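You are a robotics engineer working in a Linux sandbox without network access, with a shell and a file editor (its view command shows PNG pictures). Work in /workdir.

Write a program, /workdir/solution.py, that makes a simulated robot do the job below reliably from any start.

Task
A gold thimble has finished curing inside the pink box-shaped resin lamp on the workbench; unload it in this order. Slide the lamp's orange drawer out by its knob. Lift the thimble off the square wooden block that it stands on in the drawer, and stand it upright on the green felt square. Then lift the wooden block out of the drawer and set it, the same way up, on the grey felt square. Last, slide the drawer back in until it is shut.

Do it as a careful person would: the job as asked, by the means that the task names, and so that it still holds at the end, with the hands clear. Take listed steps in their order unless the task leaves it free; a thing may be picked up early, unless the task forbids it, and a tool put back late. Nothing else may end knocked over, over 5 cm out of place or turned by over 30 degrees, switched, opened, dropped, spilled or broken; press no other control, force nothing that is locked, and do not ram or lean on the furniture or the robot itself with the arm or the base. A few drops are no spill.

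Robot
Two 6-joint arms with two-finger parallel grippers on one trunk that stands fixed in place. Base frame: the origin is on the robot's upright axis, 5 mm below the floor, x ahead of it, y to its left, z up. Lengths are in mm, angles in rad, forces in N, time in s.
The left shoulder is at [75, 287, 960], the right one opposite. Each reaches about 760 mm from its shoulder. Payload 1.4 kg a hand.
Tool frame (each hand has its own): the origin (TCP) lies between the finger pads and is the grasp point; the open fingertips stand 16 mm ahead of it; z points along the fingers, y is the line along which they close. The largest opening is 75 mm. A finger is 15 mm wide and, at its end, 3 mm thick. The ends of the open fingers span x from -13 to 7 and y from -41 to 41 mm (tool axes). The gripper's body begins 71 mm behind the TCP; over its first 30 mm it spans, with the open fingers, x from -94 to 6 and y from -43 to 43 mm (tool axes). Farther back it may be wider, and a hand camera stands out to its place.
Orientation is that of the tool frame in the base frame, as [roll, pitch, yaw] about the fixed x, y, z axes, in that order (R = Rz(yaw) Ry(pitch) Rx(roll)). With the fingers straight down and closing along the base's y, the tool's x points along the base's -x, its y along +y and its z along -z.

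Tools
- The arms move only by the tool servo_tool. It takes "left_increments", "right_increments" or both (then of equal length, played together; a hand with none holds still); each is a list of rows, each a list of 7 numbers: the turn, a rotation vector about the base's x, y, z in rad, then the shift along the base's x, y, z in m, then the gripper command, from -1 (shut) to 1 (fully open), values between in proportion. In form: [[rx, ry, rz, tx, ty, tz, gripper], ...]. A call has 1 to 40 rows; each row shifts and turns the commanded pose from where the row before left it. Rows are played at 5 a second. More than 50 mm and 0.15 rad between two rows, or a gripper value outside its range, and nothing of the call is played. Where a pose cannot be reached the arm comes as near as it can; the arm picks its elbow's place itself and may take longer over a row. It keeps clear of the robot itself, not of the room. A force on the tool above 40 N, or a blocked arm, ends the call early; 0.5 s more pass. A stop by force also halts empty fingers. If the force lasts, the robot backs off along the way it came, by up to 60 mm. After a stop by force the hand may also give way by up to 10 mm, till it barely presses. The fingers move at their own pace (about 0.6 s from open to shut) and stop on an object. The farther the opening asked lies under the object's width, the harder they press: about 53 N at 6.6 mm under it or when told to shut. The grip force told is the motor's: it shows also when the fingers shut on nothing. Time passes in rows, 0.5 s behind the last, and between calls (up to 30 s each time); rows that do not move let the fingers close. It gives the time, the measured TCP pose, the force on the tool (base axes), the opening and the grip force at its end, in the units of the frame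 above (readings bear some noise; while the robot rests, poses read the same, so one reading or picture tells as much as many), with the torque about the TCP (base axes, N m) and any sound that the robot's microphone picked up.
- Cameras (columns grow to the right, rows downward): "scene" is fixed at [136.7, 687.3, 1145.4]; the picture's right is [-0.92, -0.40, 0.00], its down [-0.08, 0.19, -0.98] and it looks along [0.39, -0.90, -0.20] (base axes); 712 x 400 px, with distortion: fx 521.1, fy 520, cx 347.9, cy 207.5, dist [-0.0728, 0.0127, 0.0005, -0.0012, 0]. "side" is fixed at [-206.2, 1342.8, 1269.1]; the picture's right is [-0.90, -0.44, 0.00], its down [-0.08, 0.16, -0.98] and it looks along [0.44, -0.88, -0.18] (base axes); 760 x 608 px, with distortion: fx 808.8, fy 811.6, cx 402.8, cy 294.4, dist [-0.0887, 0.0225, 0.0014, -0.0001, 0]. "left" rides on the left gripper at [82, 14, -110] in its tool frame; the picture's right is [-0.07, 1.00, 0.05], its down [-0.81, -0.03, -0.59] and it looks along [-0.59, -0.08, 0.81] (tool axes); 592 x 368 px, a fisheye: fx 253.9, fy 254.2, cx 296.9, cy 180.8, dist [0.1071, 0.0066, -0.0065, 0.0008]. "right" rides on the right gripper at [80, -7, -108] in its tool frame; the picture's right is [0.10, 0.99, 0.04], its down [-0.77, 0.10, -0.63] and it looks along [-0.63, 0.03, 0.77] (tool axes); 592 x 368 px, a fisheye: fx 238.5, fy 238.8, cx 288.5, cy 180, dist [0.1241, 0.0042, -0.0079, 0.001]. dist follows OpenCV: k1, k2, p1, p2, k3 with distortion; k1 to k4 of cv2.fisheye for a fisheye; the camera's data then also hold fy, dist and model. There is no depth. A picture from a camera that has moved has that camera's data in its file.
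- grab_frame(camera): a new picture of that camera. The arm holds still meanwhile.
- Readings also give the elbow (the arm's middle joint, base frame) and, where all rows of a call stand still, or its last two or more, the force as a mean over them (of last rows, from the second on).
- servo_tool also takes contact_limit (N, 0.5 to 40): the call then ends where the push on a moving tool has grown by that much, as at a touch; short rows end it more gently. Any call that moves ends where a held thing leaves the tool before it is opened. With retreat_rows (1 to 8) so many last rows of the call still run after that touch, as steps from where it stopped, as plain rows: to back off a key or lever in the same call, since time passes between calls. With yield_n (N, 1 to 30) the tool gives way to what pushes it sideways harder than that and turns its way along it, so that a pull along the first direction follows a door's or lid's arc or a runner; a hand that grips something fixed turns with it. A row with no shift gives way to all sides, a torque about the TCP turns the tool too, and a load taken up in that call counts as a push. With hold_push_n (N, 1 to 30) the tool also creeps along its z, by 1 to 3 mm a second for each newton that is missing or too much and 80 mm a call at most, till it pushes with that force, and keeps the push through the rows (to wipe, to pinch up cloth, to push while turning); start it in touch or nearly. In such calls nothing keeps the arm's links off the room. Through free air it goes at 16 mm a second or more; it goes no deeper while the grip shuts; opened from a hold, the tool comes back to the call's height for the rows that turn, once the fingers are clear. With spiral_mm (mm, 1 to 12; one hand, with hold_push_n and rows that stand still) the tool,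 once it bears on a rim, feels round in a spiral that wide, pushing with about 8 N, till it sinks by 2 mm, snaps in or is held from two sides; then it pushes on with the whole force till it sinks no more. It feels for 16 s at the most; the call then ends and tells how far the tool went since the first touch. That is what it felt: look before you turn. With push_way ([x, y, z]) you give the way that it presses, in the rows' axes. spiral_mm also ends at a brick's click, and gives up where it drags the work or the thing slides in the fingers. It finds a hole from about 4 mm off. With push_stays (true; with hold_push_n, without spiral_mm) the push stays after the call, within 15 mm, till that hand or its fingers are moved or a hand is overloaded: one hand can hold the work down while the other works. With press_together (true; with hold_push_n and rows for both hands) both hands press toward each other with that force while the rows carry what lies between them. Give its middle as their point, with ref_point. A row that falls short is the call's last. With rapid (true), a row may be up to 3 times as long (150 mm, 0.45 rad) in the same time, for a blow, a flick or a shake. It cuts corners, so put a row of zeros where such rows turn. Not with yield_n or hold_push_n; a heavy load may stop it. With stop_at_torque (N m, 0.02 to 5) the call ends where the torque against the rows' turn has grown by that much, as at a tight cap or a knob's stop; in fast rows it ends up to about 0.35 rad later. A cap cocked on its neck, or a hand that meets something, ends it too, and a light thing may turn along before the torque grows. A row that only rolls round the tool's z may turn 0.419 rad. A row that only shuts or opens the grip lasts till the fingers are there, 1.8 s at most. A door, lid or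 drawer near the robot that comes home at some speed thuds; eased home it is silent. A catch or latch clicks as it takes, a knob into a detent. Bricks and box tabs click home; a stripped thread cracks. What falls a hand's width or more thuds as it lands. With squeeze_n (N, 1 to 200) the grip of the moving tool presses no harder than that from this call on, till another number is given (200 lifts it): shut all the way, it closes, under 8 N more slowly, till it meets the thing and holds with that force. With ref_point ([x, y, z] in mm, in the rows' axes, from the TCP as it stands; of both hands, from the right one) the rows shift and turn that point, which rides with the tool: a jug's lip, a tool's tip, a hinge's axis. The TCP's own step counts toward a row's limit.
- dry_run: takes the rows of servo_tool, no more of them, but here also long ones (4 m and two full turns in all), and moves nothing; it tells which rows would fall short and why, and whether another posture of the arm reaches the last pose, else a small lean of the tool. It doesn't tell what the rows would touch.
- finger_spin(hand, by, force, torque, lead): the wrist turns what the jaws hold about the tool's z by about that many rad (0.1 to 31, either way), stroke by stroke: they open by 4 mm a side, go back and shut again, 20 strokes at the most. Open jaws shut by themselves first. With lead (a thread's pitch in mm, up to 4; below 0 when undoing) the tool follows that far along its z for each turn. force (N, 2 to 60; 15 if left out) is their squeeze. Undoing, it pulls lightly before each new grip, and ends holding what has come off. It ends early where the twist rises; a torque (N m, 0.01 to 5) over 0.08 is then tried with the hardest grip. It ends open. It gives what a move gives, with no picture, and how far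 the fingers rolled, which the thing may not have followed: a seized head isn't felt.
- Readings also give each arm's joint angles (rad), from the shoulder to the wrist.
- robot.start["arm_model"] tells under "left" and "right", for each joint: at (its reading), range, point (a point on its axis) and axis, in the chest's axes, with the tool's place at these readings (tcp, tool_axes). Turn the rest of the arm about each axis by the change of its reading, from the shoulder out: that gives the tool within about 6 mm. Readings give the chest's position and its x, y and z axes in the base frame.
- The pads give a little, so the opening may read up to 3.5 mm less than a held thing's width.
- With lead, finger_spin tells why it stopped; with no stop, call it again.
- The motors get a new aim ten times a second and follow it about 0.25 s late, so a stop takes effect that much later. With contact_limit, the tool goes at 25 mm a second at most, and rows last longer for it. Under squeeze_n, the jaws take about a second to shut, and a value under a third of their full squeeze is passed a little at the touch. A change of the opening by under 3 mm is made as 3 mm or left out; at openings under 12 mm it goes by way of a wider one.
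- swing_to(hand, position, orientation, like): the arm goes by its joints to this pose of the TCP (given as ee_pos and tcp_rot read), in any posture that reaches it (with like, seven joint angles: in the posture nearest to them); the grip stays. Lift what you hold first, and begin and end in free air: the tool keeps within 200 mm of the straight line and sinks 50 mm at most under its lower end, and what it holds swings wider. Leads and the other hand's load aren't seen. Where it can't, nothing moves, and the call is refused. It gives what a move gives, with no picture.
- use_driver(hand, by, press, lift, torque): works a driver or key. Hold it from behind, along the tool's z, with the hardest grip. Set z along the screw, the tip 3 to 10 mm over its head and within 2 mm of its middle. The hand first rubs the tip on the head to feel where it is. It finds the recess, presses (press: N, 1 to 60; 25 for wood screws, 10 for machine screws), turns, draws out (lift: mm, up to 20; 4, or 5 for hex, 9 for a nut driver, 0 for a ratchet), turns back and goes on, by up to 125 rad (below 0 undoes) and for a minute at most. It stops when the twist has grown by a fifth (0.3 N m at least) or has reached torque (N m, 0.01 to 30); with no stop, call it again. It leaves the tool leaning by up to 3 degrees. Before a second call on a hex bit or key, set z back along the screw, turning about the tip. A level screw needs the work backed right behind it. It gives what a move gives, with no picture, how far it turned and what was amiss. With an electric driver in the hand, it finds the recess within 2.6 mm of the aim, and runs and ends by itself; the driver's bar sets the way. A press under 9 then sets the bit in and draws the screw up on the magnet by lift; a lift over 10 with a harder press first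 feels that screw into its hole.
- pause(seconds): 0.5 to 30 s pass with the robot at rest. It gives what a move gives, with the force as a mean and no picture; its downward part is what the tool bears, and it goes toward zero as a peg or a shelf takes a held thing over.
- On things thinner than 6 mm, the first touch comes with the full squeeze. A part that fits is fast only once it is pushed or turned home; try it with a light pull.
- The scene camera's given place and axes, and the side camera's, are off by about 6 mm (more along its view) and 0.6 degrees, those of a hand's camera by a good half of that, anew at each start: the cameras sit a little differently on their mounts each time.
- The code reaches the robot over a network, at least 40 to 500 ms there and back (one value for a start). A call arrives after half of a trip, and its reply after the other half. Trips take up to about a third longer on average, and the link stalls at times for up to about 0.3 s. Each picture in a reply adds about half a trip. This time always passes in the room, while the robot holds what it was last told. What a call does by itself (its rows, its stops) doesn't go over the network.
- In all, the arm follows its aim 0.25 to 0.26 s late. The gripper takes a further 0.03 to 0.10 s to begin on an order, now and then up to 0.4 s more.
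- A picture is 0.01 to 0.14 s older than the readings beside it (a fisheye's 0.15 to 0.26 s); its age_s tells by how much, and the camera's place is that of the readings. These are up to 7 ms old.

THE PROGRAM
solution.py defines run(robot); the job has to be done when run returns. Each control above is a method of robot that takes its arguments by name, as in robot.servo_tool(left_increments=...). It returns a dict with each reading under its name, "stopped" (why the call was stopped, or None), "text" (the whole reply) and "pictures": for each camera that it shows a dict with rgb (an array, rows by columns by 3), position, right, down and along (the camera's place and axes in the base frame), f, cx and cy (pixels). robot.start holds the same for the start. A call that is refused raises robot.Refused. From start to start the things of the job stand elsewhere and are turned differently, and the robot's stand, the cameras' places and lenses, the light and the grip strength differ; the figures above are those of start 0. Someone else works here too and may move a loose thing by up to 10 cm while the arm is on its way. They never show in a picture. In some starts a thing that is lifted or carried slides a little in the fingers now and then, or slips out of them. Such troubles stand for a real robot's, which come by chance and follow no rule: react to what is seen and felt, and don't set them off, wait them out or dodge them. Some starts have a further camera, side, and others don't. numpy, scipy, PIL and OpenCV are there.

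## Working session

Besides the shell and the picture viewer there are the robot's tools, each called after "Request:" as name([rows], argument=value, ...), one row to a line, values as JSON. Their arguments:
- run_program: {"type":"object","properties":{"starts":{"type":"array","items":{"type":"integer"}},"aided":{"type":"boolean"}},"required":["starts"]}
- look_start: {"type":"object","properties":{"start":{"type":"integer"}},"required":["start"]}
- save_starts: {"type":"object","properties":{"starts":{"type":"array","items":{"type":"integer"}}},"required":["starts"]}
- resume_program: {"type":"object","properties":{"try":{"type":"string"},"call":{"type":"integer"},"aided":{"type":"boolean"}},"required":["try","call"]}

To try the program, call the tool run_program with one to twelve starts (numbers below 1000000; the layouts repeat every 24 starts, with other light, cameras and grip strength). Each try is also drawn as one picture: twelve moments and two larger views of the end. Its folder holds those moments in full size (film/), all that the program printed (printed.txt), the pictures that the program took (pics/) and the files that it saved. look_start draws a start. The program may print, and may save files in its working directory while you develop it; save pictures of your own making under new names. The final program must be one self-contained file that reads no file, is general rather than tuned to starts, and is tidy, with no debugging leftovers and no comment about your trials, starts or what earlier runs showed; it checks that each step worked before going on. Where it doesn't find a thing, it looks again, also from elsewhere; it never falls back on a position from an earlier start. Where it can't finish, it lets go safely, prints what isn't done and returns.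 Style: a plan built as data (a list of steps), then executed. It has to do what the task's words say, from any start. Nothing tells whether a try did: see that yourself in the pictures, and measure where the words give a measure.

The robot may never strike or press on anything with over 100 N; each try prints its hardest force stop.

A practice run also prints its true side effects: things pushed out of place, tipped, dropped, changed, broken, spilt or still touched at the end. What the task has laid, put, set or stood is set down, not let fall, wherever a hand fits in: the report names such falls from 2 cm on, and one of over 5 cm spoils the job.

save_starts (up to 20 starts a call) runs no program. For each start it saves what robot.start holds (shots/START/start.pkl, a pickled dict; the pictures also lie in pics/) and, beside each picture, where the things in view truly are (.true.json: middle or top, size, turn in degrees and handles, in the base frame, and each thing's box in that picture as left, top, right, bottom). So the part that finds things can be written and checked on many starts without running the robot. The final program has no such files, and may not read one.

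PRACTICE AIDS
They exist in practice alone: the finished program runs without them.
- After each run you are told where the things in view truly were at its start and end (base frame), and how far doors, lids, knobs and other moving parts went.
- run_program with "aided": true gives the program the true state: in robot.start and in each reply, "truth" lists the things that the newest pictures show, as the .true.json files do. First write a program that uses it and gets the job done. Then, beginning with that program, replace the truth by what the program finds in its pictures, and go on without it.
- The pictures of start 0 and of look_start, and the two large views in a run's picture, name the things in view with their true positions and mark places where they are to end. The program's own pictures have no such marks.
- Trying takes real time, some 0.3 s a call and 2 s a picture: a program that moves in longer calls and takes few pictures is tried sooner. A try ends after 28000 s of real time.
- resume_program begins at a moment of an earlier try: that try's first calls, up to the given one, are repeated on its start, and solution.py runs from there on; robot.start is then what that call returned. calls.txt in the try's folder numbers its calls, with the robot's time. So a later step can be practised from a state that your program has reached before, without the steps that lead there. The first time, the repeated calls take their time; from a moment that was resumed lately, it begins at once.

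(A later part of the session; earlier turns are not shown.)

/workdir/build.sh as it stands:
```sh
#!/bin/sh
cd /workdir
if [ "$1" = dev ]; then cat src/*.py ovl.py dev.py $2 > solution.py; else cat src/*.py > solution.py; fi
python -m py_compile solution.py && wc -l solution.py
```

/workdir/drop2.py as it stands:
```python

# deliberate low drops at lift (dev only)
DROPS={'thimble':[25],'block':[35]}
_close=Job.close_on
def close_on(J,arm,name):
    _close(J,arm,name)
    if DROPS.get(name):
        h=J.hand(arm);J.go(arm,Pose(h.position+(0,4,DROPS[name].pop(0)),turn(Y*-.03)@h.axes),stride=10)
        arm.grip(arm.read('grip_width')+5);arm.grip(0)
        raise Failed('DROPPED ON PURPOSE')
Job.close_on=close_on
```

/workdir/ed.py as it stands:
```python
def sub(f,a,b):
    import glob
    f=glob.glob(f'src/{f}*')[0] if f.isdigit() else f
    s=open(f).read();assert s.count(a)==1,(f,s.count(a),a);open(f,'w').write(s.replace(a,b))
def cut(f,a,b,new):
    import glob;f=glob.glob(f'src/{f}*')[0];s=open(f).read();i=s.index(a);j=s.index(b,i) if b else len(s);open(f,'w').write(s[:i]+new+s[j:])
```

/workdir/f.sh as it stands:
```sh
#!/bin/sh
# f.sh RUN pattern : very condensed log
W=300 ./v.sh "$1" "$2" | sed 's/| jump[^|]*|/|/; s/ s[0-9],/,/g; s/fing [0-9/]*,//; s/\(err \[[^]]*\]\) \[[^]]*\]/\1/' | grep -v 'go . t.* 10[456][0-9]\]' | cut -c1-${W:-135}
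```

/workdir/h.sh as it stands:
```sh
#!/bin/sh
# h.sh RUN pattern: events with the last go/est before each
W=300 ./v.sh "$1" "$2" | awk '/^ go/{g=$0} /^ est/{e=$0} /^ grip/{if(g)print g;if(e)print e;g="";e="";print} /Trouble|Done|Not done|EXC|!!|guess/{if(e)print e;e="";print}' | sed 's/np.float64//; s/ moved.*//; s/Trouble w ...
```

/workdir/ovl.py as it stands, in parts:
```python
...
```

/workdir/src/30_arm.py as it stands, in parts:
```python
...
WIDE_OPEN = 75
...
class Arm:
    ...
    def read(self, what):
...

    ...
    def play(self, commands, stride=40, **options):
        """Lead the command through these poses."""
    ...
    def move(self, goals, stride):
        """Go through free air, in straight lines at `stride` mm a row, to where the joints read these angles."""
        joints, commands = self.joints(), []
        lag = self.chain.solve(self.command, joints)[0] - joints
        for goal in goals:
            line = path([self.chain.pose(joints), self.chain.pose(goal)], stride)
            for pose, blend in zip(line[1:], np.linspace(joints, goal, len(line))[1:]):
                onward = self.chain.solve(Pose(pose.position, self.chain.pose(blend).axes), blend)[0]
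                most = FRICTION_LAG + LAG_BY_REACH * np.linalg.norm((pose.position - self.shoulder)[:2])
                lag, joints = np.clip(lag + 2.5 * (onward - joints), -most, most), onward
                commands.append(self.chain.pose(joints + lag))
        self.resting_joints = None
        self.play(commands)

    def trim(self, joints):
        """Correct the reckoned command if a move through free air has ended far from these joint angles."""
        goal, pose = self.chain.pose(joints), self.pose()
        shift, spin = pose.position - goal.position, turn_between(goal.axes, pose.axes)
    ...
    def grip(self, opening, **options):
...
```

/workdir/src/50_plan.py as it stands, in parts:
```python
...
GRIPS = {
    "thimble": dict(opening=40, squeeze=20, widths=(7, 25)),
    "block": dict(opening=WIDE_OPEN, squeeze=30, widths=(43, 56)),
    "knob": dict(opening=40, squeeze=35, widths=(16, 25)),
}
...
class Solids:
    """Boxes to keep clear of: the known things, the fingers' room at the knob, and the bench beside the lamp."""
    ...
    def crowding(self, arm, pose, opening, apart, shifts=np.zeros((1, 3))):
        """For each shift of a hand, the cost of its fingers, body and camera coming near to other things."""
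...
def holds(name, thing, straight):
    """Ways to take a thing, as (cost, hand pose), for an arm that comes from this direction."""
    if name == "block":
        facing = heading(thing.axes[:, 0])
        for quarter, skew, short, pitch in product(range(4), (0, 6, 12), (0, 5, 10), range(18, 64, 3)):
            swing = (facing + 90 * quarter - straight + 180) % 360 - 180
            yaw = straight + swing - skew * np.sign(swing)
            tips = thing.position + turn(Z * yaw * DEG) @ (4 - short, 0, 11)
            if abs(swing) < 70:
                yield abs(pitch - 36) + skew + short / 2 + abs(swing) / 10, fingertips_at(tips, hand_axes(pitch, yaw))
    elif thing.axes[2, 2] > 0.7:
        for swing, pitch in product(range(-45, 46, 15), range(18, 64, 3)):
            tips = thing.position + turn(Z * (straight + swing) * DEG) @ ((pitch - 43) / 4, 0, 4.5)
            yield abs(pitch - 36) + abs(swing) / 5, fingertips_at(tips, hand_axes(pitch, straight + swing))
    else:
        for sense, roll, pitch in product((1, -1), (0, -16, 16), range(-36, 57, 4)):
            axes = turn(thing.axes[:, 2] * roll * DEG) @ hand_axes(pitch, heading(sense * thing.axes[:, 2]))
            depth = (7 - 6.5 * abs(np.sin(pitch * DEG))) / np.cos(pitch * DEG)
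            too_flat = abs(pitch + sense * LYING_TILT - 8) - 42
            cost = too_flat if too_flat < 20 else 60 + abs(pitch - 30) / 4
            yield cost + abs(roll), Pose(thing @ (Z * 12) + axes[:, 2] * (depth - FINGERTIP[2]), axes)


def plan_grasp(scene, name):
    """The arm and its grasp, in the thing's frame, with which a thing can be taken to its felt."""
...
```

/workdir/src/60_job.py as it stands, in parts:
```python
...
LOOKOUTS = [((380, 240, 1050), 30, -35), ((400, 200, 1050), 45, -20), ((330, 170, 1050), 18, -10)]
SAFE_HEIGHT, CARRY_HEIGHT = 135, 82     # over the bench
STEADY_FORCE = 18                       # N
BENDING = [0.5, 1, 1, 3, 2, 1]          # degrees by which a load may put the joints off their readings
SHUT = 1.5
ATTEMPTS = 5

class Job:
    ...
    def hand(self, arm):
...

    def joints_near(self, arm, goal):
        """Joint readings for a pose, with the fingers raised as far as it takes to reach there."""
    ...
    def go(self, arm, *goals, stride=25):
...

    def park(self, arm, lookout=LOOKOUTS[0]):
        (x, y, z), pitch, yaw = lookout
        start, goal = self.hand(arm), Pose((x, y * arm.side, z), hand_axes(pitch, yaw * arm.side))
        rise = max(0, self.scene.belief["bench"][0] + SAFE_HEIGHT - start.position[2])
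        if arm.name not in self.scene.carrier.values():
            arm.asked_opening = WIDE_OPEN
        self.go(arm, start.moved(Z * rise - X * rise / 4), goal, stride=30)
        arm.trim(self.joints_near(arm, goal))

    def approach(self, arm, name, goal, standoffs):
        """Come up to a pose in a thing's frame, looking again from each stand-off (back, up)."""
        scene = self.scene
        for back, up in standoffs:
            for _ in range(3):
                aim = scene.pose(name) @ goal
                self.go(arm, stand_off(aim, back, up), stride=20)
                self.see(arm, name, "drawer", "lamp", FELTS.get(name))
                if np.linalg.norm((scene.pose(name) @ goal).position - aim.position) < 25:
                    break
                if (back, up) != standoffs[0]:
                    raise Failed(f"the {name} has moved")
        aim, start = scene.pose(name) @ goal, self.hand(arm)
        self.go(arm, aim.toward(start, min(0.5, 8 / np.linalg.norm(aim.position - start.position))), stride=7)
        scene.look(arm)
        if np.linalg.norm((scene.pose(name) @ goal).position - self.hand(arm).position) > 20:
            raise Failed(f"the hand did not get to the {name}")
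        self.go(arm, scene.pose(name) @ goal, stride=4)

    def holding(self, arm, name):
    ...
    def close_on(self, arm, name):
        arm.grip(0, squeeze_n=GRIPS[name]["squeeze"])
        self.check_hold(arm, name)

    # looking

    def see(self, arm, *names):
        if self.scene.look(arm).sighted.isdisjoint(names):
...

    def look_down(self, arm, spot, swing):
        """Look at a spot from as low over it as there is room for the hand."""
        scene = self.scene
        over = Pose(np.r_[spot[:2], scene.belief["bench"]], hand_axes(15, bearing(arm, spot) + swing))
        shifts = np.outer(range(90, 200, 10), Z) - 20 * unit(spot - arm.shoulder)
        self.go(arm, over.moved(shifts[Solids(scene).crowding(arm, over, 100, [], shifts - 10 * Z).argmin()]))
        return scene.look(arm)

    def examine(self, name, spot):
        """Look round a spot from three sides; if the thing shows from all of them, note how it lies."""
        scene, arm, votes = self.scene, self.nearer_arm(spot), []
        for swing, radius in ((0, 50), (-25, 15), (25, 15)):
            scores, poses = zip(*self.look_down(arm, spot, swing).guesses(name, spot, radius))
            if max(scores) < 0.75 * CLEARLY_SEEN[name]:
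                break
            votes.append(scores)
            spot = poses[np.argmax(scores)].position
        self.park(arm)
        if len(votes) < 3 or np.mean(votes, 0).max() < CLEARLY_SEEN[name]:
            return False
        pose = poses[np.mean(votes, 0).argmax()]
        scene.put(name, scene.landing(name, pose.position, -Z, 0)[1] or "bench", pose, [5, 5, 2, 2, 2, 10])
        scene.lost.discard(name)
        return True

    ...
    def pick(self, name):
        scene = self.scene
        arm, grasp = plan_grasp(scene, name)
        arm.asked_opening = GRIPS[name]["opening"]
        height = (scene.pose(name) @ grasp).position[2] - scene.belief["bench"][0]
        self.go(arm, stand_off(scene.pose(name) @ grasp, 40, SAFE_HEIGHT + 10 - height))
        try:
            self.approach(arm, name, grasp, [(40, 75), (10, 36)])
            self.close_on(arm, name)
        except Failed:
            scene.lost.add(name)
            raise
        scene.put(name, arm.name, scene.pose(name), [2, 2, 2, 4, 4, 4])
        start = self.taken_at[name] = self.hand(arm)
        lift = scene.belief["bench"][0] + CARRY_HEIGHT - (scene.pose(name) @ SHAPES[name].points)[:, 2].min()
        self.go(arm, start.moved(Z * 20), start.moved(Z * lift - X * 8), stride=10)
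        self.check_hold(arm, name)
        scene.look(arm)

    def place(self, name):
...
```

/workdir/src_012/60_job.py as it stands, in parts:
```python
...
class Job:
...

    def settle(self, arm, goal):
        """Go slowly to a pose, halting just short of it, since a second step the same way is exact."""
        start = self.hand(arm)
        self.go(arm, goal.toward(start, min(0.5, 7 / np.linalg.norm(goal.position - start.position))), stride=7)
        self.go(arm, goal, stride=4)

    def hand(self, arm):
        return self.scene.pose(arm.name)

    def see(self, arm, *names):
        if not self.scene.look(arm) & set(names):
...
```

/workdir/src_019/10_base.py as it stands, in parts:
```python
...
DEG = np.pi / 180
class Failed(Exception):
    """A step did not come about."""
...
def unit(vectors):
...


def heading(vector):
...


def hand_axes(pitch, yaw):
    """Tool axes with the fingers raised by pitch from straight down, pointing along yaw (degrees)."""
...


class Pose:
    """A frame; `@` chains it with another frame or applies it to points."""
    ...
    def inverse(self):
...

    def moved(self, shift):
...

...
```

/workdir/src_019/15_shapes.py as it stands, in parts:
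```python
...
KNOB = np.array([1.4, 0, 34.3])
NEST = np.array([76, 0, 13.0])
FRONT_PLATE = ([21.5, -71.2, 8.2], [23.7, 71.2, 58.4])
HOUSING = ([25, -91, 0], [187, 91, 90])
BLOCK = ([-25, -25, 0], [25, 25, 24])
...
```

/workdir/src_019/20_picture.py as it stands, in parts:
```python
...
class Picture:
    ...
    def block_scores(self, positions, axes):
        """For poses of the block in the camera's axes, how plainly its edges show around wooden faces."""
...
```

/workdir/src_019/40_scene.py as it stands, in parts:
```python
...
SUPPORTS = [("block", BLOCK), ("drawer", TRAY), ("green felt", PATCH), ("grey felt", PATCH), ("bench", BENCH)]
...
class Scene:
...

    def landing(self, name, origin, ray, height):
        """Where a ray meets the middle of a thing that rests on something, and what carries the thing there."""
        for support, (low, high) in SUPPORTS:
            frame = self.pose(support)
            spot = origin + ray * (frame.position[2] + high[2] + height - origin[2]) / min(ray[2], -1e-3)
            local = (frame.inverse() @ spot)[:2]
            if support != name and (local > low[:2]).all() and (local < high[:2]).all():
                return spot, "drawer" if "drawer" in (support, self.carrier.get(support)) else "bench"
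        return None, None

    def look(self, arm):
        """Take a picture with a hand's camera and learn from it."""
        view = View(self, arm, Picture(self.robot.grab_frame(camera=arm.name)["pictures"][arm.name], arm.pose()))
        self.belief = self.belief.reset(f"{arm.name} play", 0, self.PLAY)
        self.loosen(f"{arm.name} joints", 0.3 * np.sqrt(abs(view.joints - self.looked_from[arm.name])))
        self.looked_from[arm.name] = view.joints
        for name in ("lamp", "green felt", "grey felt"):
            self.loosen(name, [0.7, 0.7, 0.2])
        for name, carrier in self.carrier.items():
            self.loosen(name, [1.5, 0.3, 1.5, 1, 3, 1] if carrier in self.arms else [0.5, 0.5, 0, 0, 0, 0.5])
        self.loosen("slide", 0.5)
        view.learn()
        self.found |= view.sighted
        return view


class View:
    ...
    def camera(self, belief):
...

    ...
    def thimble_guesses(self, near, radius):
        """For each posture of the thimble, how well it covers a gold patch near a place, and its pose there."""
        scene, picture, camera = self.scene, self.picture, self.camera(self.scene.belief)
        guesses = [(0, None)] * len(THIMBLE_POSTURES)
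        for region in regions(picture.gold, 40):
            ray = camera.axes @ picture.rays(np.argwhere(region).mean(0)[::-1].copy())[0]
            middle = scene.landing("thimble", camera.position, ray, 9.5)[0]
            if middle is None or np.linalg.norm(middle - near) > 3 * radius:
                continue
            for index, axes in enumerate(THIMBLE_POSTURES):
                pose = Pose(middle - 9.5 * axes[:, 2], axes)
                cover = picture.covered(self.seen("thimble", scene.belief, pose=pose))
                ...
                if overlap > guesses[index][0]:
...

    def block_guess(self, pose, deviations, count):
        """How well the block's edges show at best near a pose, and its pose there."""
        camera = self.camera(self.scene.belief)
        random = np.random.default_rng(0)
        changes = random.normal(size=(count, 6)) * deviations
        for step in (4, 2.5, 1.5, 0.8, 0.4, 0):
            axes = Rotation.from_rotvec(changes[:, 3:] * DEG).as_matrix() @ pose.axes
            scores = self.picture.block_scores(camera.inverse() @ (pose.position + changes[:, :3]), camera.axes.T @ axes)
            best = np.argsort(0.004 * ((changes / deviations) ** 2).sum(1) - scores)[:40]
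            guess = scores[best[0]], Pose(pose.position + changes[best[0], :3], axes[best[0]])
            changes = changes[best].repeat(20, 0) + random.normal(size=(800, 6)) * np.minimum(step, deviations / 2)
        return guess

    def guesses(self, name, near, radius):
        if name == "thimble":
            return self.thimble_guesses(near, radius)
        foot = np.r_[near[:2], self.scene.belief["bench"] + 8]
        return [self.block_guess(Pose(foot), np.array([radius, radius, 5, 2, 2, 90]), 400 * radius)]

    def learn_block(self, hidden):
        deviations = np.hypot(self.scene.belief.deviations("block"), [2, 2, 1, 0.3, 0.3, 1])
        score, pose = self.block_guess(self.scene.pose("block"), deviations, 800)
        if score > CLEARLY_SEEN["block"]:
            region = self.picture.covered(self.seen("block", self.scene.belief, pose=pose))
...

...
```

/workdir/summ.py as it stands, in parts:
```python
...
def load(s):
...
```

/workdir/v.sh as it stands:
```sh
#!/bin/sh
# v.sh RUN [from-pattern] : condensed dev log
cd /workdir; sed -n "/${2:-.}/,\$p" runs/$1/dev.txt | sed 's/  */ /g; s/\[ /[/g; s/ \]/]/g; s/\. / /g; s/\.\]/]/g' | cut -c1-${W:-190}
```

```bash
cd /workdir && python - <<'E'
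from ed import sub,cut
sub('30','''        self.resting_joints = None
        self.play(commands)
''','''        self.resting_joints = None
        self.play(commands)
        if np.linalg.norm(self.pose().position - self.command.position) > 50:
            self.command = self.pose()
            raise Failed(f"the {self.name} hand has stopped short")
''')
sub('60','''SAFE_HEIGHT, CARRY_HEIGHT = 135, 82     # over the bench
STEADY_FORCE = 18                       # N
BENDING = [0.5, 1, 1, 3, 2, 1]          # degrees by which a load may put the joints off their readings
SHUT = 1.5
ATTEMPTS = 5''','''OUT_OF_THE_WAY = ((370, 390, 1050), 25, 10)
SAFE_HEIGHT, CARRY_HEIGHT, VIEW_HEIGHT = 135, 82, 170   # over the bench: hands, carried things, a searching camera
STEADY_FORCE = 18                                       # N
BENDING = [0.5, 1, 1, 3, 2, 1]                          # degrees by which a load may put the joints off their readings
SHUT = 1.5
ATTEMPTS = 6''')
sub('60','''        self.go(arm, scene.pose(name) @ goal, stride=4)
''','''        self.settle(arm, scene.pose(name) @ goal)
''')
sub('60','''    def park(self, arm, lookout=LOOKOUTS[0]):
        (x, y, z), pitch, yaw = lookout
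''','''    def settle(self, arm, goal):
        """Go the last millimetres, and again if the joints stick short of the pose or slip past it."""
        for _ in range(3):
            self.go(arm, goal, stride=4)
            if np.linalg.norm(self.hand(arm).position - goal.position) < 3:
                return

    def park(self, arm, place=LOOKOUTS[0]):
        (x, y, z), pitch, yaw = place
''')
sub('60','''        arm.grip(0, squeeze_n=GRIPS[name]["squeeze"])
''','''        arm.grip(0, squeeze_n=GRIPS[name]["squeeze"])
        if abs(arm.read("grip_width") - NEST_RIM_WIDTH) < 5:
            arm.grip(WIDE_OPEN)
            self.settle(arm, self.hand(arm).moved(Z * 8))
            arm.grip(0)
''')
sub('15','''NEST = np.array([76, 0, 13.0])
''','''NEST = np.array([76, 0, 13.0])
NEST_RIM_WIDTH = 65
''')
sub('50','(4 - short, 0, 11)','(4 - short, 0, 12)')
cut('60','    def look_down(','    def examine(','''    def look_down(self, arm, spot, swing):
        """Look at a spot from as low over it as there is room for the hand and a clear view for its camera."""
        scene, solids, outward = self.scene, Solids(self.scene), (spot - arm.shoulder) * (X + Y)
        foot = arm.shoulder * (X + Y) + unit(outward) * np.clip(np.linalg.norm(outward) - 20, 280, 560)
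        axes = hand_axes(15, heading(outward) + swing)
        for height in solids.bench + np.arange(90, 170, 10):
            pose = scene.pose(arm.name, joints=self.joints_near(arm, Pose(foot + Z * height, axes)))
            crowded = solids.crowding(arm, pose.moved(-10 * Z), 100, [])[0]
            if not crowded and (pose @ arm.camera_place)[2] > solids.bench + VIEW_HEIGHT:
                break
        self.go(arm, pose)
        return scene.look(arm)

''')
sub('60','''        arm, grasp = plan_grasp(scene, name)
''','''        arm, grasp = plan_grasp(scene, name)
        self.park(self.right if arm is self.left else self.left, OUT_OF_THE_WAY)
''')
cut('40','    def block_guess(','    def learn_block(','''    def block_guess(self, pose, deviations, count):
        """How well the block's edges show at best near a pose, in front of the lamp, and its pose there."""
        to_camera, to_lamp = self.camera(self.scene.belief).inverse(), self.scene.pose("lamp").inverse()
        random = np.random.default_rng(0)
        changes = random.normal(size=(count, 6)) * deviations
        for step in (4, 2.5, 1.5, 0.8, 0.4, 0):
            positions = pose.position + changes[:, :3]
            axes = Rotation.from_rotvec(changes[:, 3:] * DEG).as_matrix() @ pose.axes
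            scores = self.picture.block_scores(to_camera @ positions, to_camera.axes @ axes)
            scores *= (to_lamp @ positions)[:, 0] < HOUSING[0][0]
            best = np.argsort(0.004 * ((changes / deviations) ** 2).sum(1) - scores)[:40]
            guess = scores[best[0]], Pose(positions[best[0]], axes[best[0]])
            changes = changes[best].repeat(20, 0) + random.normal(size=(800, 6)) * np.minimum(step, deviations / 2)
        return guess

    def guesses(self, name, near, radius):
        """(Score, pose) for each posture in which a lost thing may lie within about this radius of a place."""
        if name == "thimble":
            return self.thimble_guesses(near, radius)
        foot = self.scene.landing(name, near, -Z, 1)[0]
        return [self.block_guess(Pose(foot), np.array([radius, radius, min(radius / 15, 4), 2, 2, 90]), 400 * radius)]

''')
# landing always gives a place: the bench is the last resort
cut('40','    def landing(','    def look(','''    def landing(self, name, origin, ray, height):
        """Where a ray meets the middle of a thing that rests on something, and what carries the thing there."""
        for support, (low, high) in SUPPORTS:
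            frame = self.pose(support)
            spot = origin + ray * (frame.position[2] + high[2] + height - origin[2]) / min(ray[2], -1e-3)
            local = (frame.inverse() @ spot)[:2]
            if support != name and (local > low[:2]).all() and (local < high[:2]).all():
                break
        return spot, "drawer" if "drawer" in (support, self.carrier.get(support)) else "bench"

''')
sub('40','if middle is None or np.linalg.norm(middle - near) > 3 * radius:','if np.linalg.norm(middle - near) > 3 * radius:')
sub('60','scene.landing(name, pose.position, -Z, 0)[1] or "bench"','scene.landing(name, pose.position, -Z, 0)[1]')
E
grep -n "landing" src/*.py; cat replay.py | head -40
```

```text
src/40_scene.py:156:    def landing(self, name, origin, ray, height):
src/40_scene.py:266:            middle = scene.landing("thimble", camera.position, ray, 9.5)[0]
src/40_scene.py:296:        foot = self.scene.landing(name, near, -Z, 1)[0]
src/60_job.py:140:        scene.put(name, scene.landing(name, pose.position, -Z, 0)[1], pose, [5, 5, 2, 2, 2, 10])
# replay.py RUN [stop_call] : run current sources on a logged run's replies (exec 'hook' afterwards via -i)
import sys,glob,pickle
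for f in sorted(glob.glob('src/*.py'))+['ovl.py','dev.py']:exec(compile(open(f).read(),f,'exec'))
REPLAY=1
class Done(BaseException):pass
class Rep:
    class Refused(Exception):pass
    def __init__(s,run,stop=10**9):s.C,_,s.start=pickle.load(open(f'runs/{run}/log.pkl','rb'));s.i=0;s.stop=stop
    def nxt(s,k):
        if s.i>=min(s.stop,len(s.C)) or s.C[s.i][0]!=k:raise Done()
        s.i+=1;return s.C[s.i-1][2]
    def servo_tool(s,**k):return s.nxt('servo')
    def grab_frame(s,**k):return s.nxt('grab')
_init=Job.__init__
def init(s,r):
    global J;J=s;_init(s,r)
Job.__init__=init
def replay(name,stop=10**9,quiet=True):
    import io,contextlib
    CALLS.clear();LOOKS.clear();TR.clear();buf=io.StringIO()
    with contextlib.redirect_stdout(buf if quiet else sys.stdout):
        try:run(Rep(name,stop))
        except Done:pass
    return J,buf.getvalue()
```

```bash
cd /workdir && sed -i "s/^DROPS=.*/DROPS={'block':[40]}/" drop2.py && ./build.sh dev drop2.py
```

```text
1394 solution.py
```

Request:
run_program(starts=[7,20,209,5], aided=true)

```text
start 7: the program ran to its end; ended at 272 s after 174 calls; force stops 0; side effects: none; picture: runs/022_start7/film.png
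truly, at the start (base frame, mm): resin lamp tray middle [724.0, 45.0, 873.0], slid to 0.0 (shut 0.0, open 105.0); felt patch middle [451.0, -162.0, 857.0], turned -108.0 degrees; printing block middle [730.0, 45.0, 879.0], turned -89.0 degrees; felt patch middle [508.0, 184.0, 857.0], turned 177.0 degrees; resin pendant middle [447.0, 65.0, 857.0], turned -125.0 degrees; felt flower middle [443.0, 260.0, 856.0], turned -88.0 degrees; wooden tag middle [429.0, 304.0, 856.0], turned -83.0 degrees; resin pendant middle [460.0, -3.0, 857.0], turned -137.0 degrees; chipboard tag middle [463.0, -413.0, 855.0], turned -100.0 degrees; tape cassette middle [587.0, -283.0, 862.0], turned -115.0 degrees; glue gun dock power switch middle [657.0, 234.0, 878.0], turned to -10.0 degrees (shut -10.0, open 10.0); label printer text key middle [692.0, -141.0, 905.0], slid to -0.0 (shut 0.0, open 3.0); label printer print key middle [693.0, -211.0, 905.0], slid to -0.0 (shut 0.0, open 3.0); rubber stamp middle [573.0, -428.0, 889.0], turned -141.0 degrees; glue gun trigger middle [707.0, 264.0, 953.0], slid to -0.0 (shut 0.0, open 9.0); resin lamp start key middle [721.0, -6.0, 945.0], slid to -0.0 (shut 0.0, open 3.0)
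truly, at the end (base frame, mm): resin lamp tray middle [726.0, 44.0, 873.0], slid to 0.0 (shut 0.0, open 105.0); thimble middle [450.0, -161.0, 871.0], turned -94.0 degrees; felt patch middle [452.0, -161.0, 857.0], turned -108.0 degrees; printing block middle [501.0, 190.0, 871.0], turned -106.0 degrees; felt patch middle [508.0, 184.0, 857.0], turned 177.0 degrees; felt flower middle [443.0, 260.0, 856.0], turned -88.0 degrees; wooden tag middle [429.0, 304.0, 856.0], turned -83.0 degrees; resin pendant middle [447.0, 65.0, 857.0], turned -125.0 degrees; chipboard tag middle [463.0, -413.0, 855.0], turned -100.0 degrees; tape cassette middle [587.0, -283.0, 862.0], turned -115.0 degrees; resin pendant middle [460.0, -3.0, 857.0], turned -137.0 degrees; rubber stamp middle [573.0, -428.0, 889.0], turned -141.0 degrees; glue gun dock power switch middle [657.0, 234.0, 878.0], turned to -10.0 degrees (shut -10.0, open 10.0); glue gun trigger middle [707.0, 264.0, 953.0], slid to -0.0 (shut 0.0, open 9.0); label printer print key middle [693.0, -211.0, 905.0], slid to -0.0 (shut 0.0, open 3.0); label printer text key middle [692.0, -141.0, 905.0], slid to -0.0 (shut 0.0, open 3.0)
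truly, parts that move: resin lamp tray slides from 0 (shut) to 105 (open) mm: 0 at the start, 0 to 103.9 on the way, 0 at the end; glue gun dock power switch turns from -10 (shut) to 10 (open) degrees: -10 at the start, -10 to -10 on the way, -10 at the end; label printer text key slides from 0 (shut) to 3 (open) mm: -0 at the start, -0 to -0 on the way, -0 at the end; label printer print key slides from 0 (shut) to 3 (open) mm: -0 at the start, -0 to -0 on the way, -0 at the end; glue gun trigger slides from 0 (shut) to 9 (open) mm: -0 at the start, -0 to -0 on the way, -0 at the end; resin lamp start key slides from 0 (shut) to 3 (open) mm: -0 at the start, -0 to -0 on the way, -0 at the end; embosser crank turns from 0 (shut) to 1080 (open) degrees: 0 at the start, 0 to 0 on the way, 0 at the end

start 20: the program ran to its end; ended at 239 s after 166 calls; force stops 0; side effects: none; picture: runs/022_start20/film.png
truly, at the start (base frame, mm): resin lamp tray middle [670.0, -39.0, 879.0], slid to 0.0 (shut 0.0, open 105.0); thimble middle [676.0, -38.0, 909.0], turned -89.0 degrees; felt patch middle [396.0, -224.0, 863.0], turned 43.0 degrees; printing block middle [676.0, -38.0, 885.0], turned -89.0 degrees; felt patch middle [407.0, 85.0, 863.0], turned -89.0 degrees; resin pendant middle [387.0, -81.0, 863.0], turned -89.0 degrees; felt flower middle [381.0, 182.0, 862.0], turned -86.0 degrees; wooden tag middle [384.0, 238.0, 862.0], turned -67.0 degrees; resin pendant middle [408.0, -16.0, 863.0], turned -120.0 degrees; tape cassette middle [485.0, -400.0, 868.0], turned -93.0 degrees; label printer text key middle [638.0, -224.0, 911.0], slid to -0.0 (shut 0.0, open 3.0); glue gun dock power switch middle [603.0, 151.0, 884.0], turned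 to -10.0 degrees (shut -10.0, open 10.0); chipboard tag middle [434.0, -493.0, 861.0], turned -95.0 degrees; label printer print key middle [639.0, -294.0, 911.0], slid to -0.0 (shut 0.0, open 3.0); resin lamp start key middle [666.0, -89.0, 951.0], slid to -0.0 (shut 0.0, open 3.0); glue gun trigger middle [653.0, 181.0, 959.0], slid to -0.0 (shut 0.0, open 9.0)
truly, at the end (base frame, mm): resin lamp tray middle [670.0, -39.0, 879.0], slid to 0.0 (shut 0.0, open 105.0); thimble middle [400.0, -223.0, 877.0], turned -100.0 degrees; felt patch middle [396.0, -223.0, 863.0], turned 43.0 degrees; printing block middle [405.0, 83.0, 877.0], turned -40.0 degrees; felt patch middle [407.0, 85.0, 863.0], turned -89.0 degrees; wooden tag middle [384.0, 238.0, 862.0], turned -67.0 degrees; felt flower middle [381.0, 182.0, 862.0], turned -86.0 degrees; resin pendant middle [387.0, -81.0, 863.0], turned -89.0 degrees; tape cassette middle [485.0, -400.0, 868.0], turned -93.0 degrees; glue gun dock power switch middle [603.0, 151.0, 884.0], turned to -10.0 degrees (shut -10.0, open 10.0); glue gun trigger middle [653.0, 181.0, 959.0], slid to -0.0 (shut 0.0, open 9.0); label printer text key middle [638.0, -224.0, 911.0], slid to -0.0 (shut 0.0, open 3.0); resin pendant middle [408.0, -16.0, 863.0], turned -120.0 degrees; label printer print key middle [639.0, -294.0, 911.0], slid to -0.0 (shut 0.0, open 3.0); glue gun middle [678.0, 182.0, 949.0], turned -89.0 degrees; chipboard tag middle [434.0, -493.0, 861.0], turned -95.0 degrees
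truly, parts that move: resin lamp tray slides from 0 (shut) to 105 (open) mm: 0 at the start, 0 to 102.6 on the way, 0 at the end; label printer text key slides from 0 (shut) to 3 (open) mm: -0 at the start, -0 to -0 on the way, -0 at the end; glue gun dock power switch turns from -10 (shut) to 10 (open) degrees: -10 at the start, -10 to -10 on the way, -10 at the end; label printer print key slides from 0 (shut) to 3 (open) mm: -0 at the start, -0 to -0 on the way, -0 at the end; resin lamp start key slides from 0 (shut) to 3 (open) mm: -0 at the start, -0 to -0 on the way, -0 at the end; glue gun trigger slides from 0 (shut) to 9 (open) mm: -0 at the start, -0 to -0 on the way, -0 at the end; embosser crank turns from 0 (shut) to 1080 (open) degrees: 0 at the start, 0 to 0 on the way, 0 at the end; embosser roller turns from 0 (shut) to 360 (open) degrees: 0 at the start, 0 to 0 on the way, 0 at the end

start 209: the program ran to its end; ended at 288 s after 234 calls; force stops 0; side effects: none; picture: runs/022_start209/film.png
truly, at the start (base frame, mm): resin lamp tray middle [680.0, -50.0, 874.0], slid to 0.0 (shut 0.0, open 105.0); felt patch middle [492.0, -56.0, 858.0], turned -86.0 degrees; printing block middle [686.0, -51.0, 880.0], turned -95.0 degrees; felt patch middle [483.0, 98.0, 858.0], turned -48.0 degrees; resin pendant middle [405.0, -63.0, 859.0], turned -95.0 degrees; felt flower middle [432.0, 199.0, 858.0], turned -93.0 degrees; resin pendant middle [399.0, 3.0, 859.0], turned -126.0 degrees; tape cassette middle [428.0, -341.0, 863.0], turned -88.0 degrees; wooden tag middle [467.0, 322.0, 858.0], turned -37.0 degrees; chipboard tag middle [402.0, -415.0, 857.0], turned -92.0 degrees; label printer text key middle [630.0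, -232.0, 907.0], slid to -0.0 (shut 0.0, open 3.0); glue gun dock power switch middle [631.0, 144.0, 880.0], turned to -10.0 degrees (shut -10.0, open 10.0); label printer print key middle [624.0, -302.0, 907.0], slid to -0.0 (shut 0.0, open 3.0); rubber stamp middle [541.0, -405.0, 890.0], turned -153.0 degrees; resin lamp start key middle [671.0, -100.0, 947.0], slid to -0.0 (shut 0.0, open 3.0); glue gun trigger middle [684.0, 170.0, 955.0], slid to -0.0 (shut 0.0, open 9.0)
truly, at the end (base frame, mm): resin lamp tray middle [679.0, -49.0, 874.0], slid to 0.0 (shut 0.0, open 105.0); thimble middle [491.0, -59.0, 872.0], turned -96.0 degrees; felt patch middle [492.0, -56.0, 858.0], turned -86.0 degrees; printing block middle [482.0, 93.0, 873.0], turned -46.0 degrees; felt patch middle [483.0, 98.0, 858.0], turned -48.0 degrees; felt flower middle [432.0, 199.0, 858.0], turned -93.0 degrees; tape cassette middle [428.0, -341.0, 863.0], turned -88.0 degrees; wooden tag middle [467.0, 322.0, 858.0], turned -37.0 degrees; resin pendant middle [405.0, -63.0, 859.0], turned -95.0 degrees; chipboard tag middle [402.0, -415.0, 857.0], turned -92.0 degrees; label printer text key middle [630.0, -232.0, 907.0], slid to -0.0 (shut 0.0, open 3.0); rubber stamp middle [541.0, -405.0, 890.0], turned -153.0 degrees; label printer print key middle [624.0, -302.0, 907.0], slid to -0.0 (shut 0.0, open 3.0); resin pendant middle [399.0, 3.0, 859.0], turned -126.0 degrees; glue gun dock power switch middle [631.0, 144.0, 880.0], turned to -10.0 degrees (shut -10.0, open 10.0); glue gun trigger middle [684.0, 170.0, 955.0], slid to -0.0 (shut 0.0, open 9.0)
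truly, parts that move: resin lamp tray slides from 0 (shut) to 105 (open) mm: 0 at the start, 0 to 102.5 on the way, 0 at the end; label printer text key slides from 0 (shut) to 3 (open) mm: -0 at the start, -0 to -0 on the way, -0 at the end; glue gun dock power switch turns from -10 (shut) to 10 (open) degrees: -10 at the start, -10 to -10 on the way, -10 at the end; label printer print key slides from 0 (shut) to 3 (open) mm: -0 at the start, -0 to -0 on the way, -0 at the end; resin lamp start key slides from 0 (shut) to 3 (open) mm: -0 at the start, -0 to -0 on the way, -0 at the end; glue gun trigger slides from 0 (shut) to 9 (open) mm: -0 at the start, -0 to -0 on the way, -0 at the end; embosser crank turns from 0 (shut) to 1080 (open) degrees: 0 at the start, 0 to 0 on the way, 0 at the end

start 5: the program ran to its end; ended at 226 s after 178 calls; force stops 0; side effects: none; picture: runs/022_start5/film.png
truly, at the start (base frame, mm): resin lamp tray middle [728.0, 92.0, 873.0], slid to 0.0 (shut 0.0, open 105.0); felt patch middle [485.0, -178.0, 857.0], turned 113.0 degrees; printing block middle [733.0, 92.0, 879.0], turned -83.0 degrees; felt patch middle [466.0, 180.0, 857.0], turned -18.0 degrees; resin pendant middle [440.0, 86.0, 858.0], turned -65.0 degrees; felt flower middle [444.0, 279.0, 857.0], turned -80.0 degrees; resin pendant middle [464.0, 25.0, 858.0], turned -98.0 degrees; wooden tag middle [402.0, 387.0, 857.0], turned -29.0 degrees; tape cassette middle [563.0, -256.0, 862.0], turned -30.0 degrees; glue gun dock power switch middle [642.0, 273.0, 879.0], turned to -10.0 degrees (shut -10.0, open 10.0); chipboard tag middle [487.0, -355.0, 856.0], turned -84.0 degrees; glue gun trigger middle [689.0, 309.0, 954.0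], slid to -0.0 (shut 0.0, open 9.0); glue gun dock middle [684.0, 308.0, 874.0], turned -83.0 degrees
truly, at the end (base frame, mm): resin lamp tray middle [729.0, 92.0, 873.0], slid to 0.0 (shut 0.0, open 105.0); thimble middle [486.0, -184.0, 871.0], turned -111.0 degrees; felt patch middle [485.0, -178.0, 857.0], turned 113.0 degrees; printing block middle [458.0, 184.0, 872.0], turned -106.0 degrees; felt patch middle [466.0, 180.0, 857.0], turned -18.0 degrees; felt flower middle [444.0, 279.0, 857.0], turned -80.0 degrees; wooden tag middle [402.0, 387.0, 857.0], turned -29.0 degrees; resin pendant middle [440.0, 86.0, 858.0], turned -65.0 degrees; chipboard tag middle [487.0, -355.0, 856.0], turned -84.0 degrees; tape cassette middle [563.0, -256.0, 862.0], turned -30.0 degrees; resin pendant middle [464.0, 25.0, 858.0], turned -98.0 degrees; glue gun dock power switch middle [642.0, 273.0, 879.0], turned to -10.0 degrees (shut -10.0, open 10.0); rubber stamp middle [629.0, -330.0, 889.0], turned -90.0 degrees; glue gun trigger middle [689.0, 309.0, 954.0], slid to -0.0 (shut 0.0, open 9.0); glue gun middle [713.0, 311.0, 943.0], turned -83.0 degrees; glue gun dock middle [684.0, 308.0, 874.0], turned -83.0 degrees
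truly, parts that move: resin lamp tray slides from 0 (shut) to 105 (open) mm: 0 at the start, 0 to 100.3 on the way, 0 at the end; glue gun dock power switch turns from -10 (shut) to 10 (open) degrees: -10 at the start, -10 to -10 on the way, -10 at the end; glue gun trigger slides from 0 (shut) to 9 (open) mm: -0 at the start, -0 to -0 on the way, -0 at the end; resin lamp start key slides from 0 (shut) to 3 (open) mm: -0 at the start, -0 to -0 on the way, -0 at the end; label printer print key slides from 0 (shut) to 3 (open) mm: -0 at the start, -0 to -0 on the way, -0 at the end; label printer text key slides from 0 (shut) to 3 (open) mm: -0 at the start, -0 to -0 on the way, -0 at the end
```

```bash
cd /workdir && cp -r src src_022; for s in 7 20 209 5; do echo == $s; ./h.sh 022_start$s . | grep -v '^ est\|Done\|((' | sed 's/ F \[[^]]*\]//' | awk '/^ go/{g=$0;next} /^ grip/{print g,$0;g="";next} {print}' ; done
```

```text
== 7
 go r t30 [650 53 912] pitch 60 yaw 29 err [1.3 0.2 -0.2] w 40.0  grip r (0,) 32.0
 go r t77 [619 50 927] pitch 55 yaw 29 err [0 -0.4 -2.3] w 40.0  grip r (0,) 16.6
 go l t119 [621 48 891] pitch 44 yaw 5 err [-0.8 1 0.9] w 74.8  grip l (0,) 26.4
 go l t123 [624 51 932] pitch 46 yaw 4 err [-0.9 1.6 -2.1] w 49.1  grip l (0,) 42.4
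T: DROPPED ON PURPOSE
 guess block 0 0.39 up 0.39 [632.7 26.9 10.9]
 guess block 0 0.42 up 0.42 [629.9 26 13.6]
 guess block 0 0.37 up 0.37 [630.5 26 14.1]
 go l t167 [631 55 895] pitch 45 yaw 12 err [-0.6 1.4 1.5] w 75.0  grip l (0,) 26.4
 go r t217 [546 52 911] pitch 59 yaw 29 err [0.2 -2 0.2] w 39.3  grip r (0,) 30.2
== 20
 go r t27 [594 -34 910] pitch 59 yaw 30 err [0.1 1.3 0.1] w 40.1  grip r (0,) 32.8
 go r t67 [566 -37 927] pitch 38 yaw 27 err [0.2 0.1 -0.4] w 40.1  grip r (0,) 16.6
 go r t101 [571 -35 909] pitch 38 yaw 3 err [0.4 -1.4 0.7] w 74.9  grip r (0,) 26.2
 go r t106 [572 -33 946] pitch 40 yaw 2 err [-2.9 -0.3 -0.4] w 49.2  grip r (0,) 43.2
T: DROPPED ON PURPOSE
 guess block 0 0.43 up 0.43 [567.3 -39 10]
 guess block 0 0.44 up 0.44 [564.8 -37 13.4]
 guess block 0 0.41 up 0.41 [565.9 -41.8 13.7]
 go r t146 [569 -38 908] pitch 36 yaw 0 err [-0.3 -0.2 -0.9] w 74.9  grip r (0,) 27.0
 go r t194 [491 -36 910] pitch 59 yaw 30 err [-1.8 -1.1 -2.4] w 40.1  grip r (0,) 29.9
== 209
 go r t25 [608 -39 898] pitch 57 yaw 23 err [-0.4 0.2 1.5] w 40.0  grip r (0,) 31.1
 !! {'right hand out of reach, approached as far as the arm can': "row 1 (row 1: the arm can't take that pose from this 
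 go r t61 [578 -42 916] pitch 36 yaw 23 err [-1 0.3 -1.1] w 41.0  grip r (0,) 19.2
 go r t93 [582 -40 900] pitch 37 yaw -5 err [0.4 0.4 -1.2] w 75.0  grip r (0,) 29.5
 go r t97 [583 -35 942] pitch 39 yaw -5 err [1.2 -0.6 -0.7] w 49.3  grip r (0,) 4.1
T: DROPPED ON PURPOSE
 guess block 0 0.47 up 0.47 [592.8 -35.4 8.8]
 guess block 0 0.45 up 0.45 [588.9 -37.1 12.7]
 guess block 0 0.46 up 0.46 [588.9 -38.2 12.7]
 go r t138 [589 -38 899] pitch 42 yaw -6 err [-0.1 -1 4.4] w 75.0  grip r (0,) 30.1
 go r t182 [512 -31 896] pitch 46 yaw 49 err [-1.5 0 5.3] w 39.8  grip r (0,) 34.0
T: the drawer does not slide
 go r t238 [562 -35 899] pitch 57 yaw 22 err [0.4 -0.6 1.7] w 40.0  grip r (0,) 34.7
 go r t251 [563 -35 898] pitch 51 yaw 19 err [-1.3 -0.5 0.8] w 40.2  grip r (0,) 32.9
== 5
 go r t24 [653 86 903] pitch 60 yaw 34 err [-0.3 0.4 0.7] w 40.0  grip r (0,) 33.9
 go r t44 [553 73 902] pitch 63 yaw 42 err [-0.8 -1.1 -0.2] w 40.1  grip r (0,) 33.7
 go l t71 [627 78 915] pitch 41 yaw -18 err [-0.7 0.5 1.2] w 40.0  grip l (0,) 17.1
 go l t104 [631 78 898] pitch 43 yaw 6 err [-0.7 1.3 -1.3] w 74.7  grip l (0,) 27.8
 go l t108 [631 83 933] pitch 44 yaw 5 err [-0.6 1.5 0] w 49.3  grip l (0,) 25.9
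T: DROPPED ON PURPOSE
 guess block 0 0.48 up 0.48 [631.7 78.3 9.8]
 guess block 0 0.43 up 0.43 [627.5 77.7 13.4]
 guess block 0 0.46 up 0.46 [627.6 78.3 13.6]
 go l t146 [630 80 896] pitch 38 yaw -13 err [-0.8 0.6 -2] w 74.9  grip l (0,) 28.5
 go r t186 [553 73 902] pitch 63 yaw 42 err [-0.5 -0.9 0.1] w 40.1  grip r (0,) 33.2
 !! {'heard': 'thud'}
```

```bash
cd /workdir && W=170 ./f.sh 022_start209 'go r t182' | head -48 | grep -v est | sed 's/imble.*//; s/|.*| slide/slide/' | grep -v 'L[0-9]* l' | uniq; W=170 ./f.sh 022_start5 'go r t186' | grep -v est | sed 's/imble.*//; s/|.*| slide/slide/' | grep -v 'L[0-9]* l' | uniq | head -24; python - <<'E'
import pickle
C,L,S=pickle.load(open('/workdir/runs/022_start209/log.pkl','rb'))
for i,c in enumerate(C):
    if c[0]=='servo' and 180<c[2]['time']<215:print(i,c[2]['time'],c[2]['right_ee_pos'],c[2]['right_ft_force'],c[2]['right_joint angles'],c[2]['right_grip_width'])
print(S['arm_model']['right']['range'])
E
```

```text
 go r t182 [512 -31 896] pitch 46 yaw 49 err [-2.2 0.2 5.4] F [-4.7 -2.8 5] w 39.8
 go r t182 [512 -31 896] pitch 46 yaw 49 err [-1.5 0 5.3] F [0.7 0.6 4.8] w 39.8
 grip r (0,) None 34.0 moved [1.5 -4.1 -3.6]
 L52 r slide 71.8 lamp [610.4 -38.1 -4.9]
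 true slide 71.5 lamp [609.2 -42.4 890] -5.1 
 true slide 71.5 lamp [610.2 -42.4 890] -5.1 
 L54 r slide 47.7 lamp [609.2 -38.5 -5.1]
 true slide 48.4 lamp [609.2 -42.3 890] -5.1 
 L56 r slide 47.7 lamp [609.3 -38.6 -5.1]
 true slide 48.4 lamp [609.2 -42.3 890] -5.1 
 true slide 48.4 lamp [610.2 -42.3 890] -5.1 
 L58 r slide 47.7 lamp [609.5 -37.7 -5]
 true slide 48.3 lamp [610.1 -42.3 890] -5.1 
 L60 r slide 47.7 lamp [609.5 -37.5 -5]
 true slide 48.3 lamp [610.1 -42.3 890] -5.1 
 L62 r slide 47.6 lamp [609.3 -37.8 -5.1]
 true slide 48.3 lamp [610.1 -42.3 890] -5.1 
 L64 r slide 47.6 lamp [609.2 -37.3 -4.9]
 true slide 48.2 lamp [610 -42.3 890] -5.1 
 L66 r slide 47.5 lamp [609.2 -37.3 -5]
 true slide 48.2 lamp [610 -42.3 890] -5.1 
 go r t186 [553 73 902] pitch 63 yaw 42 err [-0.5 -0.9 0.1] F [-3 -2.2 1.7] w 40.1
 grip r (0,) None 33.2 moved [-0.2 -0.1 -0.1]
 L55 r slide 76.0 lamp [655.7 75.4 5.7]
 true slide 78.9 lamp [658.4 83.7 889] 6.3 block [458.0, 184.0] z6 t0
 L57 r slide 63.3 lamp [657.5 75.8 5.8]
 true slide 64.1 lamp [657.7 84.1 889] 6.3 block [458.0, 184.0] z6 t0
 L59 r slide 52.0 lamp [657.7 75.8 5.8]
 true slide 52.8 lamp [658.5 83.8 889] 6.3 block [458.0, 184.0] z6 t0
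 L61 r slide 27.8 lamp [659.1 76.1 5.7]
 true slide 28.2 lamp [658 84.1 889] 6.3 block [458.0, 184.0] z6 t0
 L63 r slide 8.7 lamp [657.8 77.1 6.2]
 true slide 9.4 lamp [658.3 84 889] 6.3 block [458.0, 184.0] z6 t0
 L65 r slide 5.7 lamp [659 76.4 5.9]
 true slide 6.2 lamp [658.2 83.7 889] 6.3 block [458.0, 184.0] z6 t0
 !! None {'heard': 'thud'}
 L67 r slide -1.2 lamp [660.3 75.8 6.3]
 true slide -0.0 lamp [659 84 889] 6.9 block [458.0, 184.0] z6 t0
 grip r (np.float64(40.1),) None 0.1 moved [2.5 1.1 3.2]
 go r t206 [646 58 930] pitch 62 yaw 42 err [-0.3 -1 -1.8] F [10 4.2 0.1] w 40.0
 press l [0 0 0] moved [6.3 -2.6 12.6] [-0.7 -2.3 0] F [-7.8 2.8 -2.1]
 go l t214 [686 132 998] pitch 57 yaw -19 err [0.8 0.9 -1.7] F [13.4 -3.2 1.9] w 0.0
 true slide 0.0 lamp [660 84 889] 6.9 block [458.0, 184.0] z6 t0
 true slide 0.0 lamp [660 84 889] 6.9 
Done: slide the drawer shut
133 180.4 [510.2, -33.1, 904.9] [-6.2, -3.3, 3.3] [0.403, 0.555, 0.0, 1.597, 0.255, 1.248, 0.396] 40.0
134 181.6 [510.1, -31.0, 901.8] [-4.7, -2.8, 5.0] [0.407, 0.562, 0.0, 1.602, 0.237, 1.244, 0.394] 39.8
135 182.5 [510.8, -31.2, 901.7] [0.7, 0.6, 4.8] [0.407, 0.56, 0.0, 1.607, 0.23, 1.248, 0.393] 39.8
136 184.7 [512.3, -35.3, 898.1] [-4.2, -1.6, 1.7] [0.403, 0.565, 0.0, 1.607, 0.234, 1.264, 0.387] 22.1
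137 186.2 [529.6, -38.2, 897.8] [-14.3, -4.8, 2.7] [0.38, 0.635, 0.0, 1.484, 0.312, 1.243, 0.365] 22.1
140 188.3 [552.0, -40.0, 897.6] [-12.8, -5.8, 1.5] [0.361, 0.717, 0.0, 1.342, 0.379, 1.23, 0.346] 22.1
143 189.8 [551.9, -39.1, 898.2] [-3.3, -1.0, 3.2] [0.361, 0.717, 0.0, 1.342, 0.379, 1.23, 0.347] 22.1
146 191.4 [551.6, -38.2, 898.4] [2.2, 0.6, 5.0] [0.365, 0.716, 0.0, 1.344, 0.375, 1.23, 0.347] 22.1
149 192.9 [551.4, -38.0, 898.2] [3.9, -0.3, 6.5] [0.365, 0.712, 0.0, 1.356, 0.363, 1.23, 0.349] 22.1
152 194.3 [551.2, -37.7, 898.6] [8.3, 1.1, 3.2] [0.365, 0.698, 0.0, 1.386, 0.328, 1.232, 0.358] 22.1
155 195.9 [551.1, -37.7, 898.4] [5.1, 0.6, 3.3] [0.365, 0.693, 0.0, 1.398, 0.312, 1.234, 0.36] 22.1
158 197.4 [551.0, -37.3, 898.1] [5.0, 0.0, 2.5] [0.367, 0.689, 0.0, 1.41, 0.3, 1.236, 0.363] 22.1
161 198.8 [550.8, -37.2, 898.3] [7.3, 1.9, 2.4] [0.367, 0.681, 0.0, 1.428, 0.279, 1.239, 0.367] 22.1
164 200.3 [550.7, -37.2, 898.2] [7.3, 0.9, 2.0] [0.368, 0.675, 0.0, 1.44, 0.264, 1.243, 0.37] 22.1
167 204.1 [550.4, -36.6, 900.2] [-0.4, 0.4, -0.1] [0.367, 0.674, 0.0, 1.44, 0.262, 1.234, 0.372] 41.1
168 205.4 [542.0, -58.2, 930.8] [3.9, 3.4, -2.0] [0.332, 0.583, 0.0, 1.456, 0.351, 1.216, 0.339] 41.1
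169 208.4 [378.4, -242.6, 1053.0] [4.8, 1.7, 3.4] [0.124, -0.075, 0.0, 1.642, 1.08, 1.361, -0.396] 75.0
171 211.4 [378.5, -242.5, 1053.0] [4.3, 1.4, 1.3] [0.124, -0.075, 0.0, 1.642, 1.08, 1.363, -0.396] 75.0
172 212.8 [378.5, -242.5, 1053.0] [3.5, 1.4, 2.2] [0.124, -0.075, 0.0, 1.642, 1.08, 1.363, -0.396] 75.0
[[-2.58309, 3.01942], [-1.53589, 2.05949], [0.0, 0.0], [0.03491, 3.05433], [-1.53589, 1.53589], [0.03491, 3.10669], [-2.05949, 2.05949]]
```

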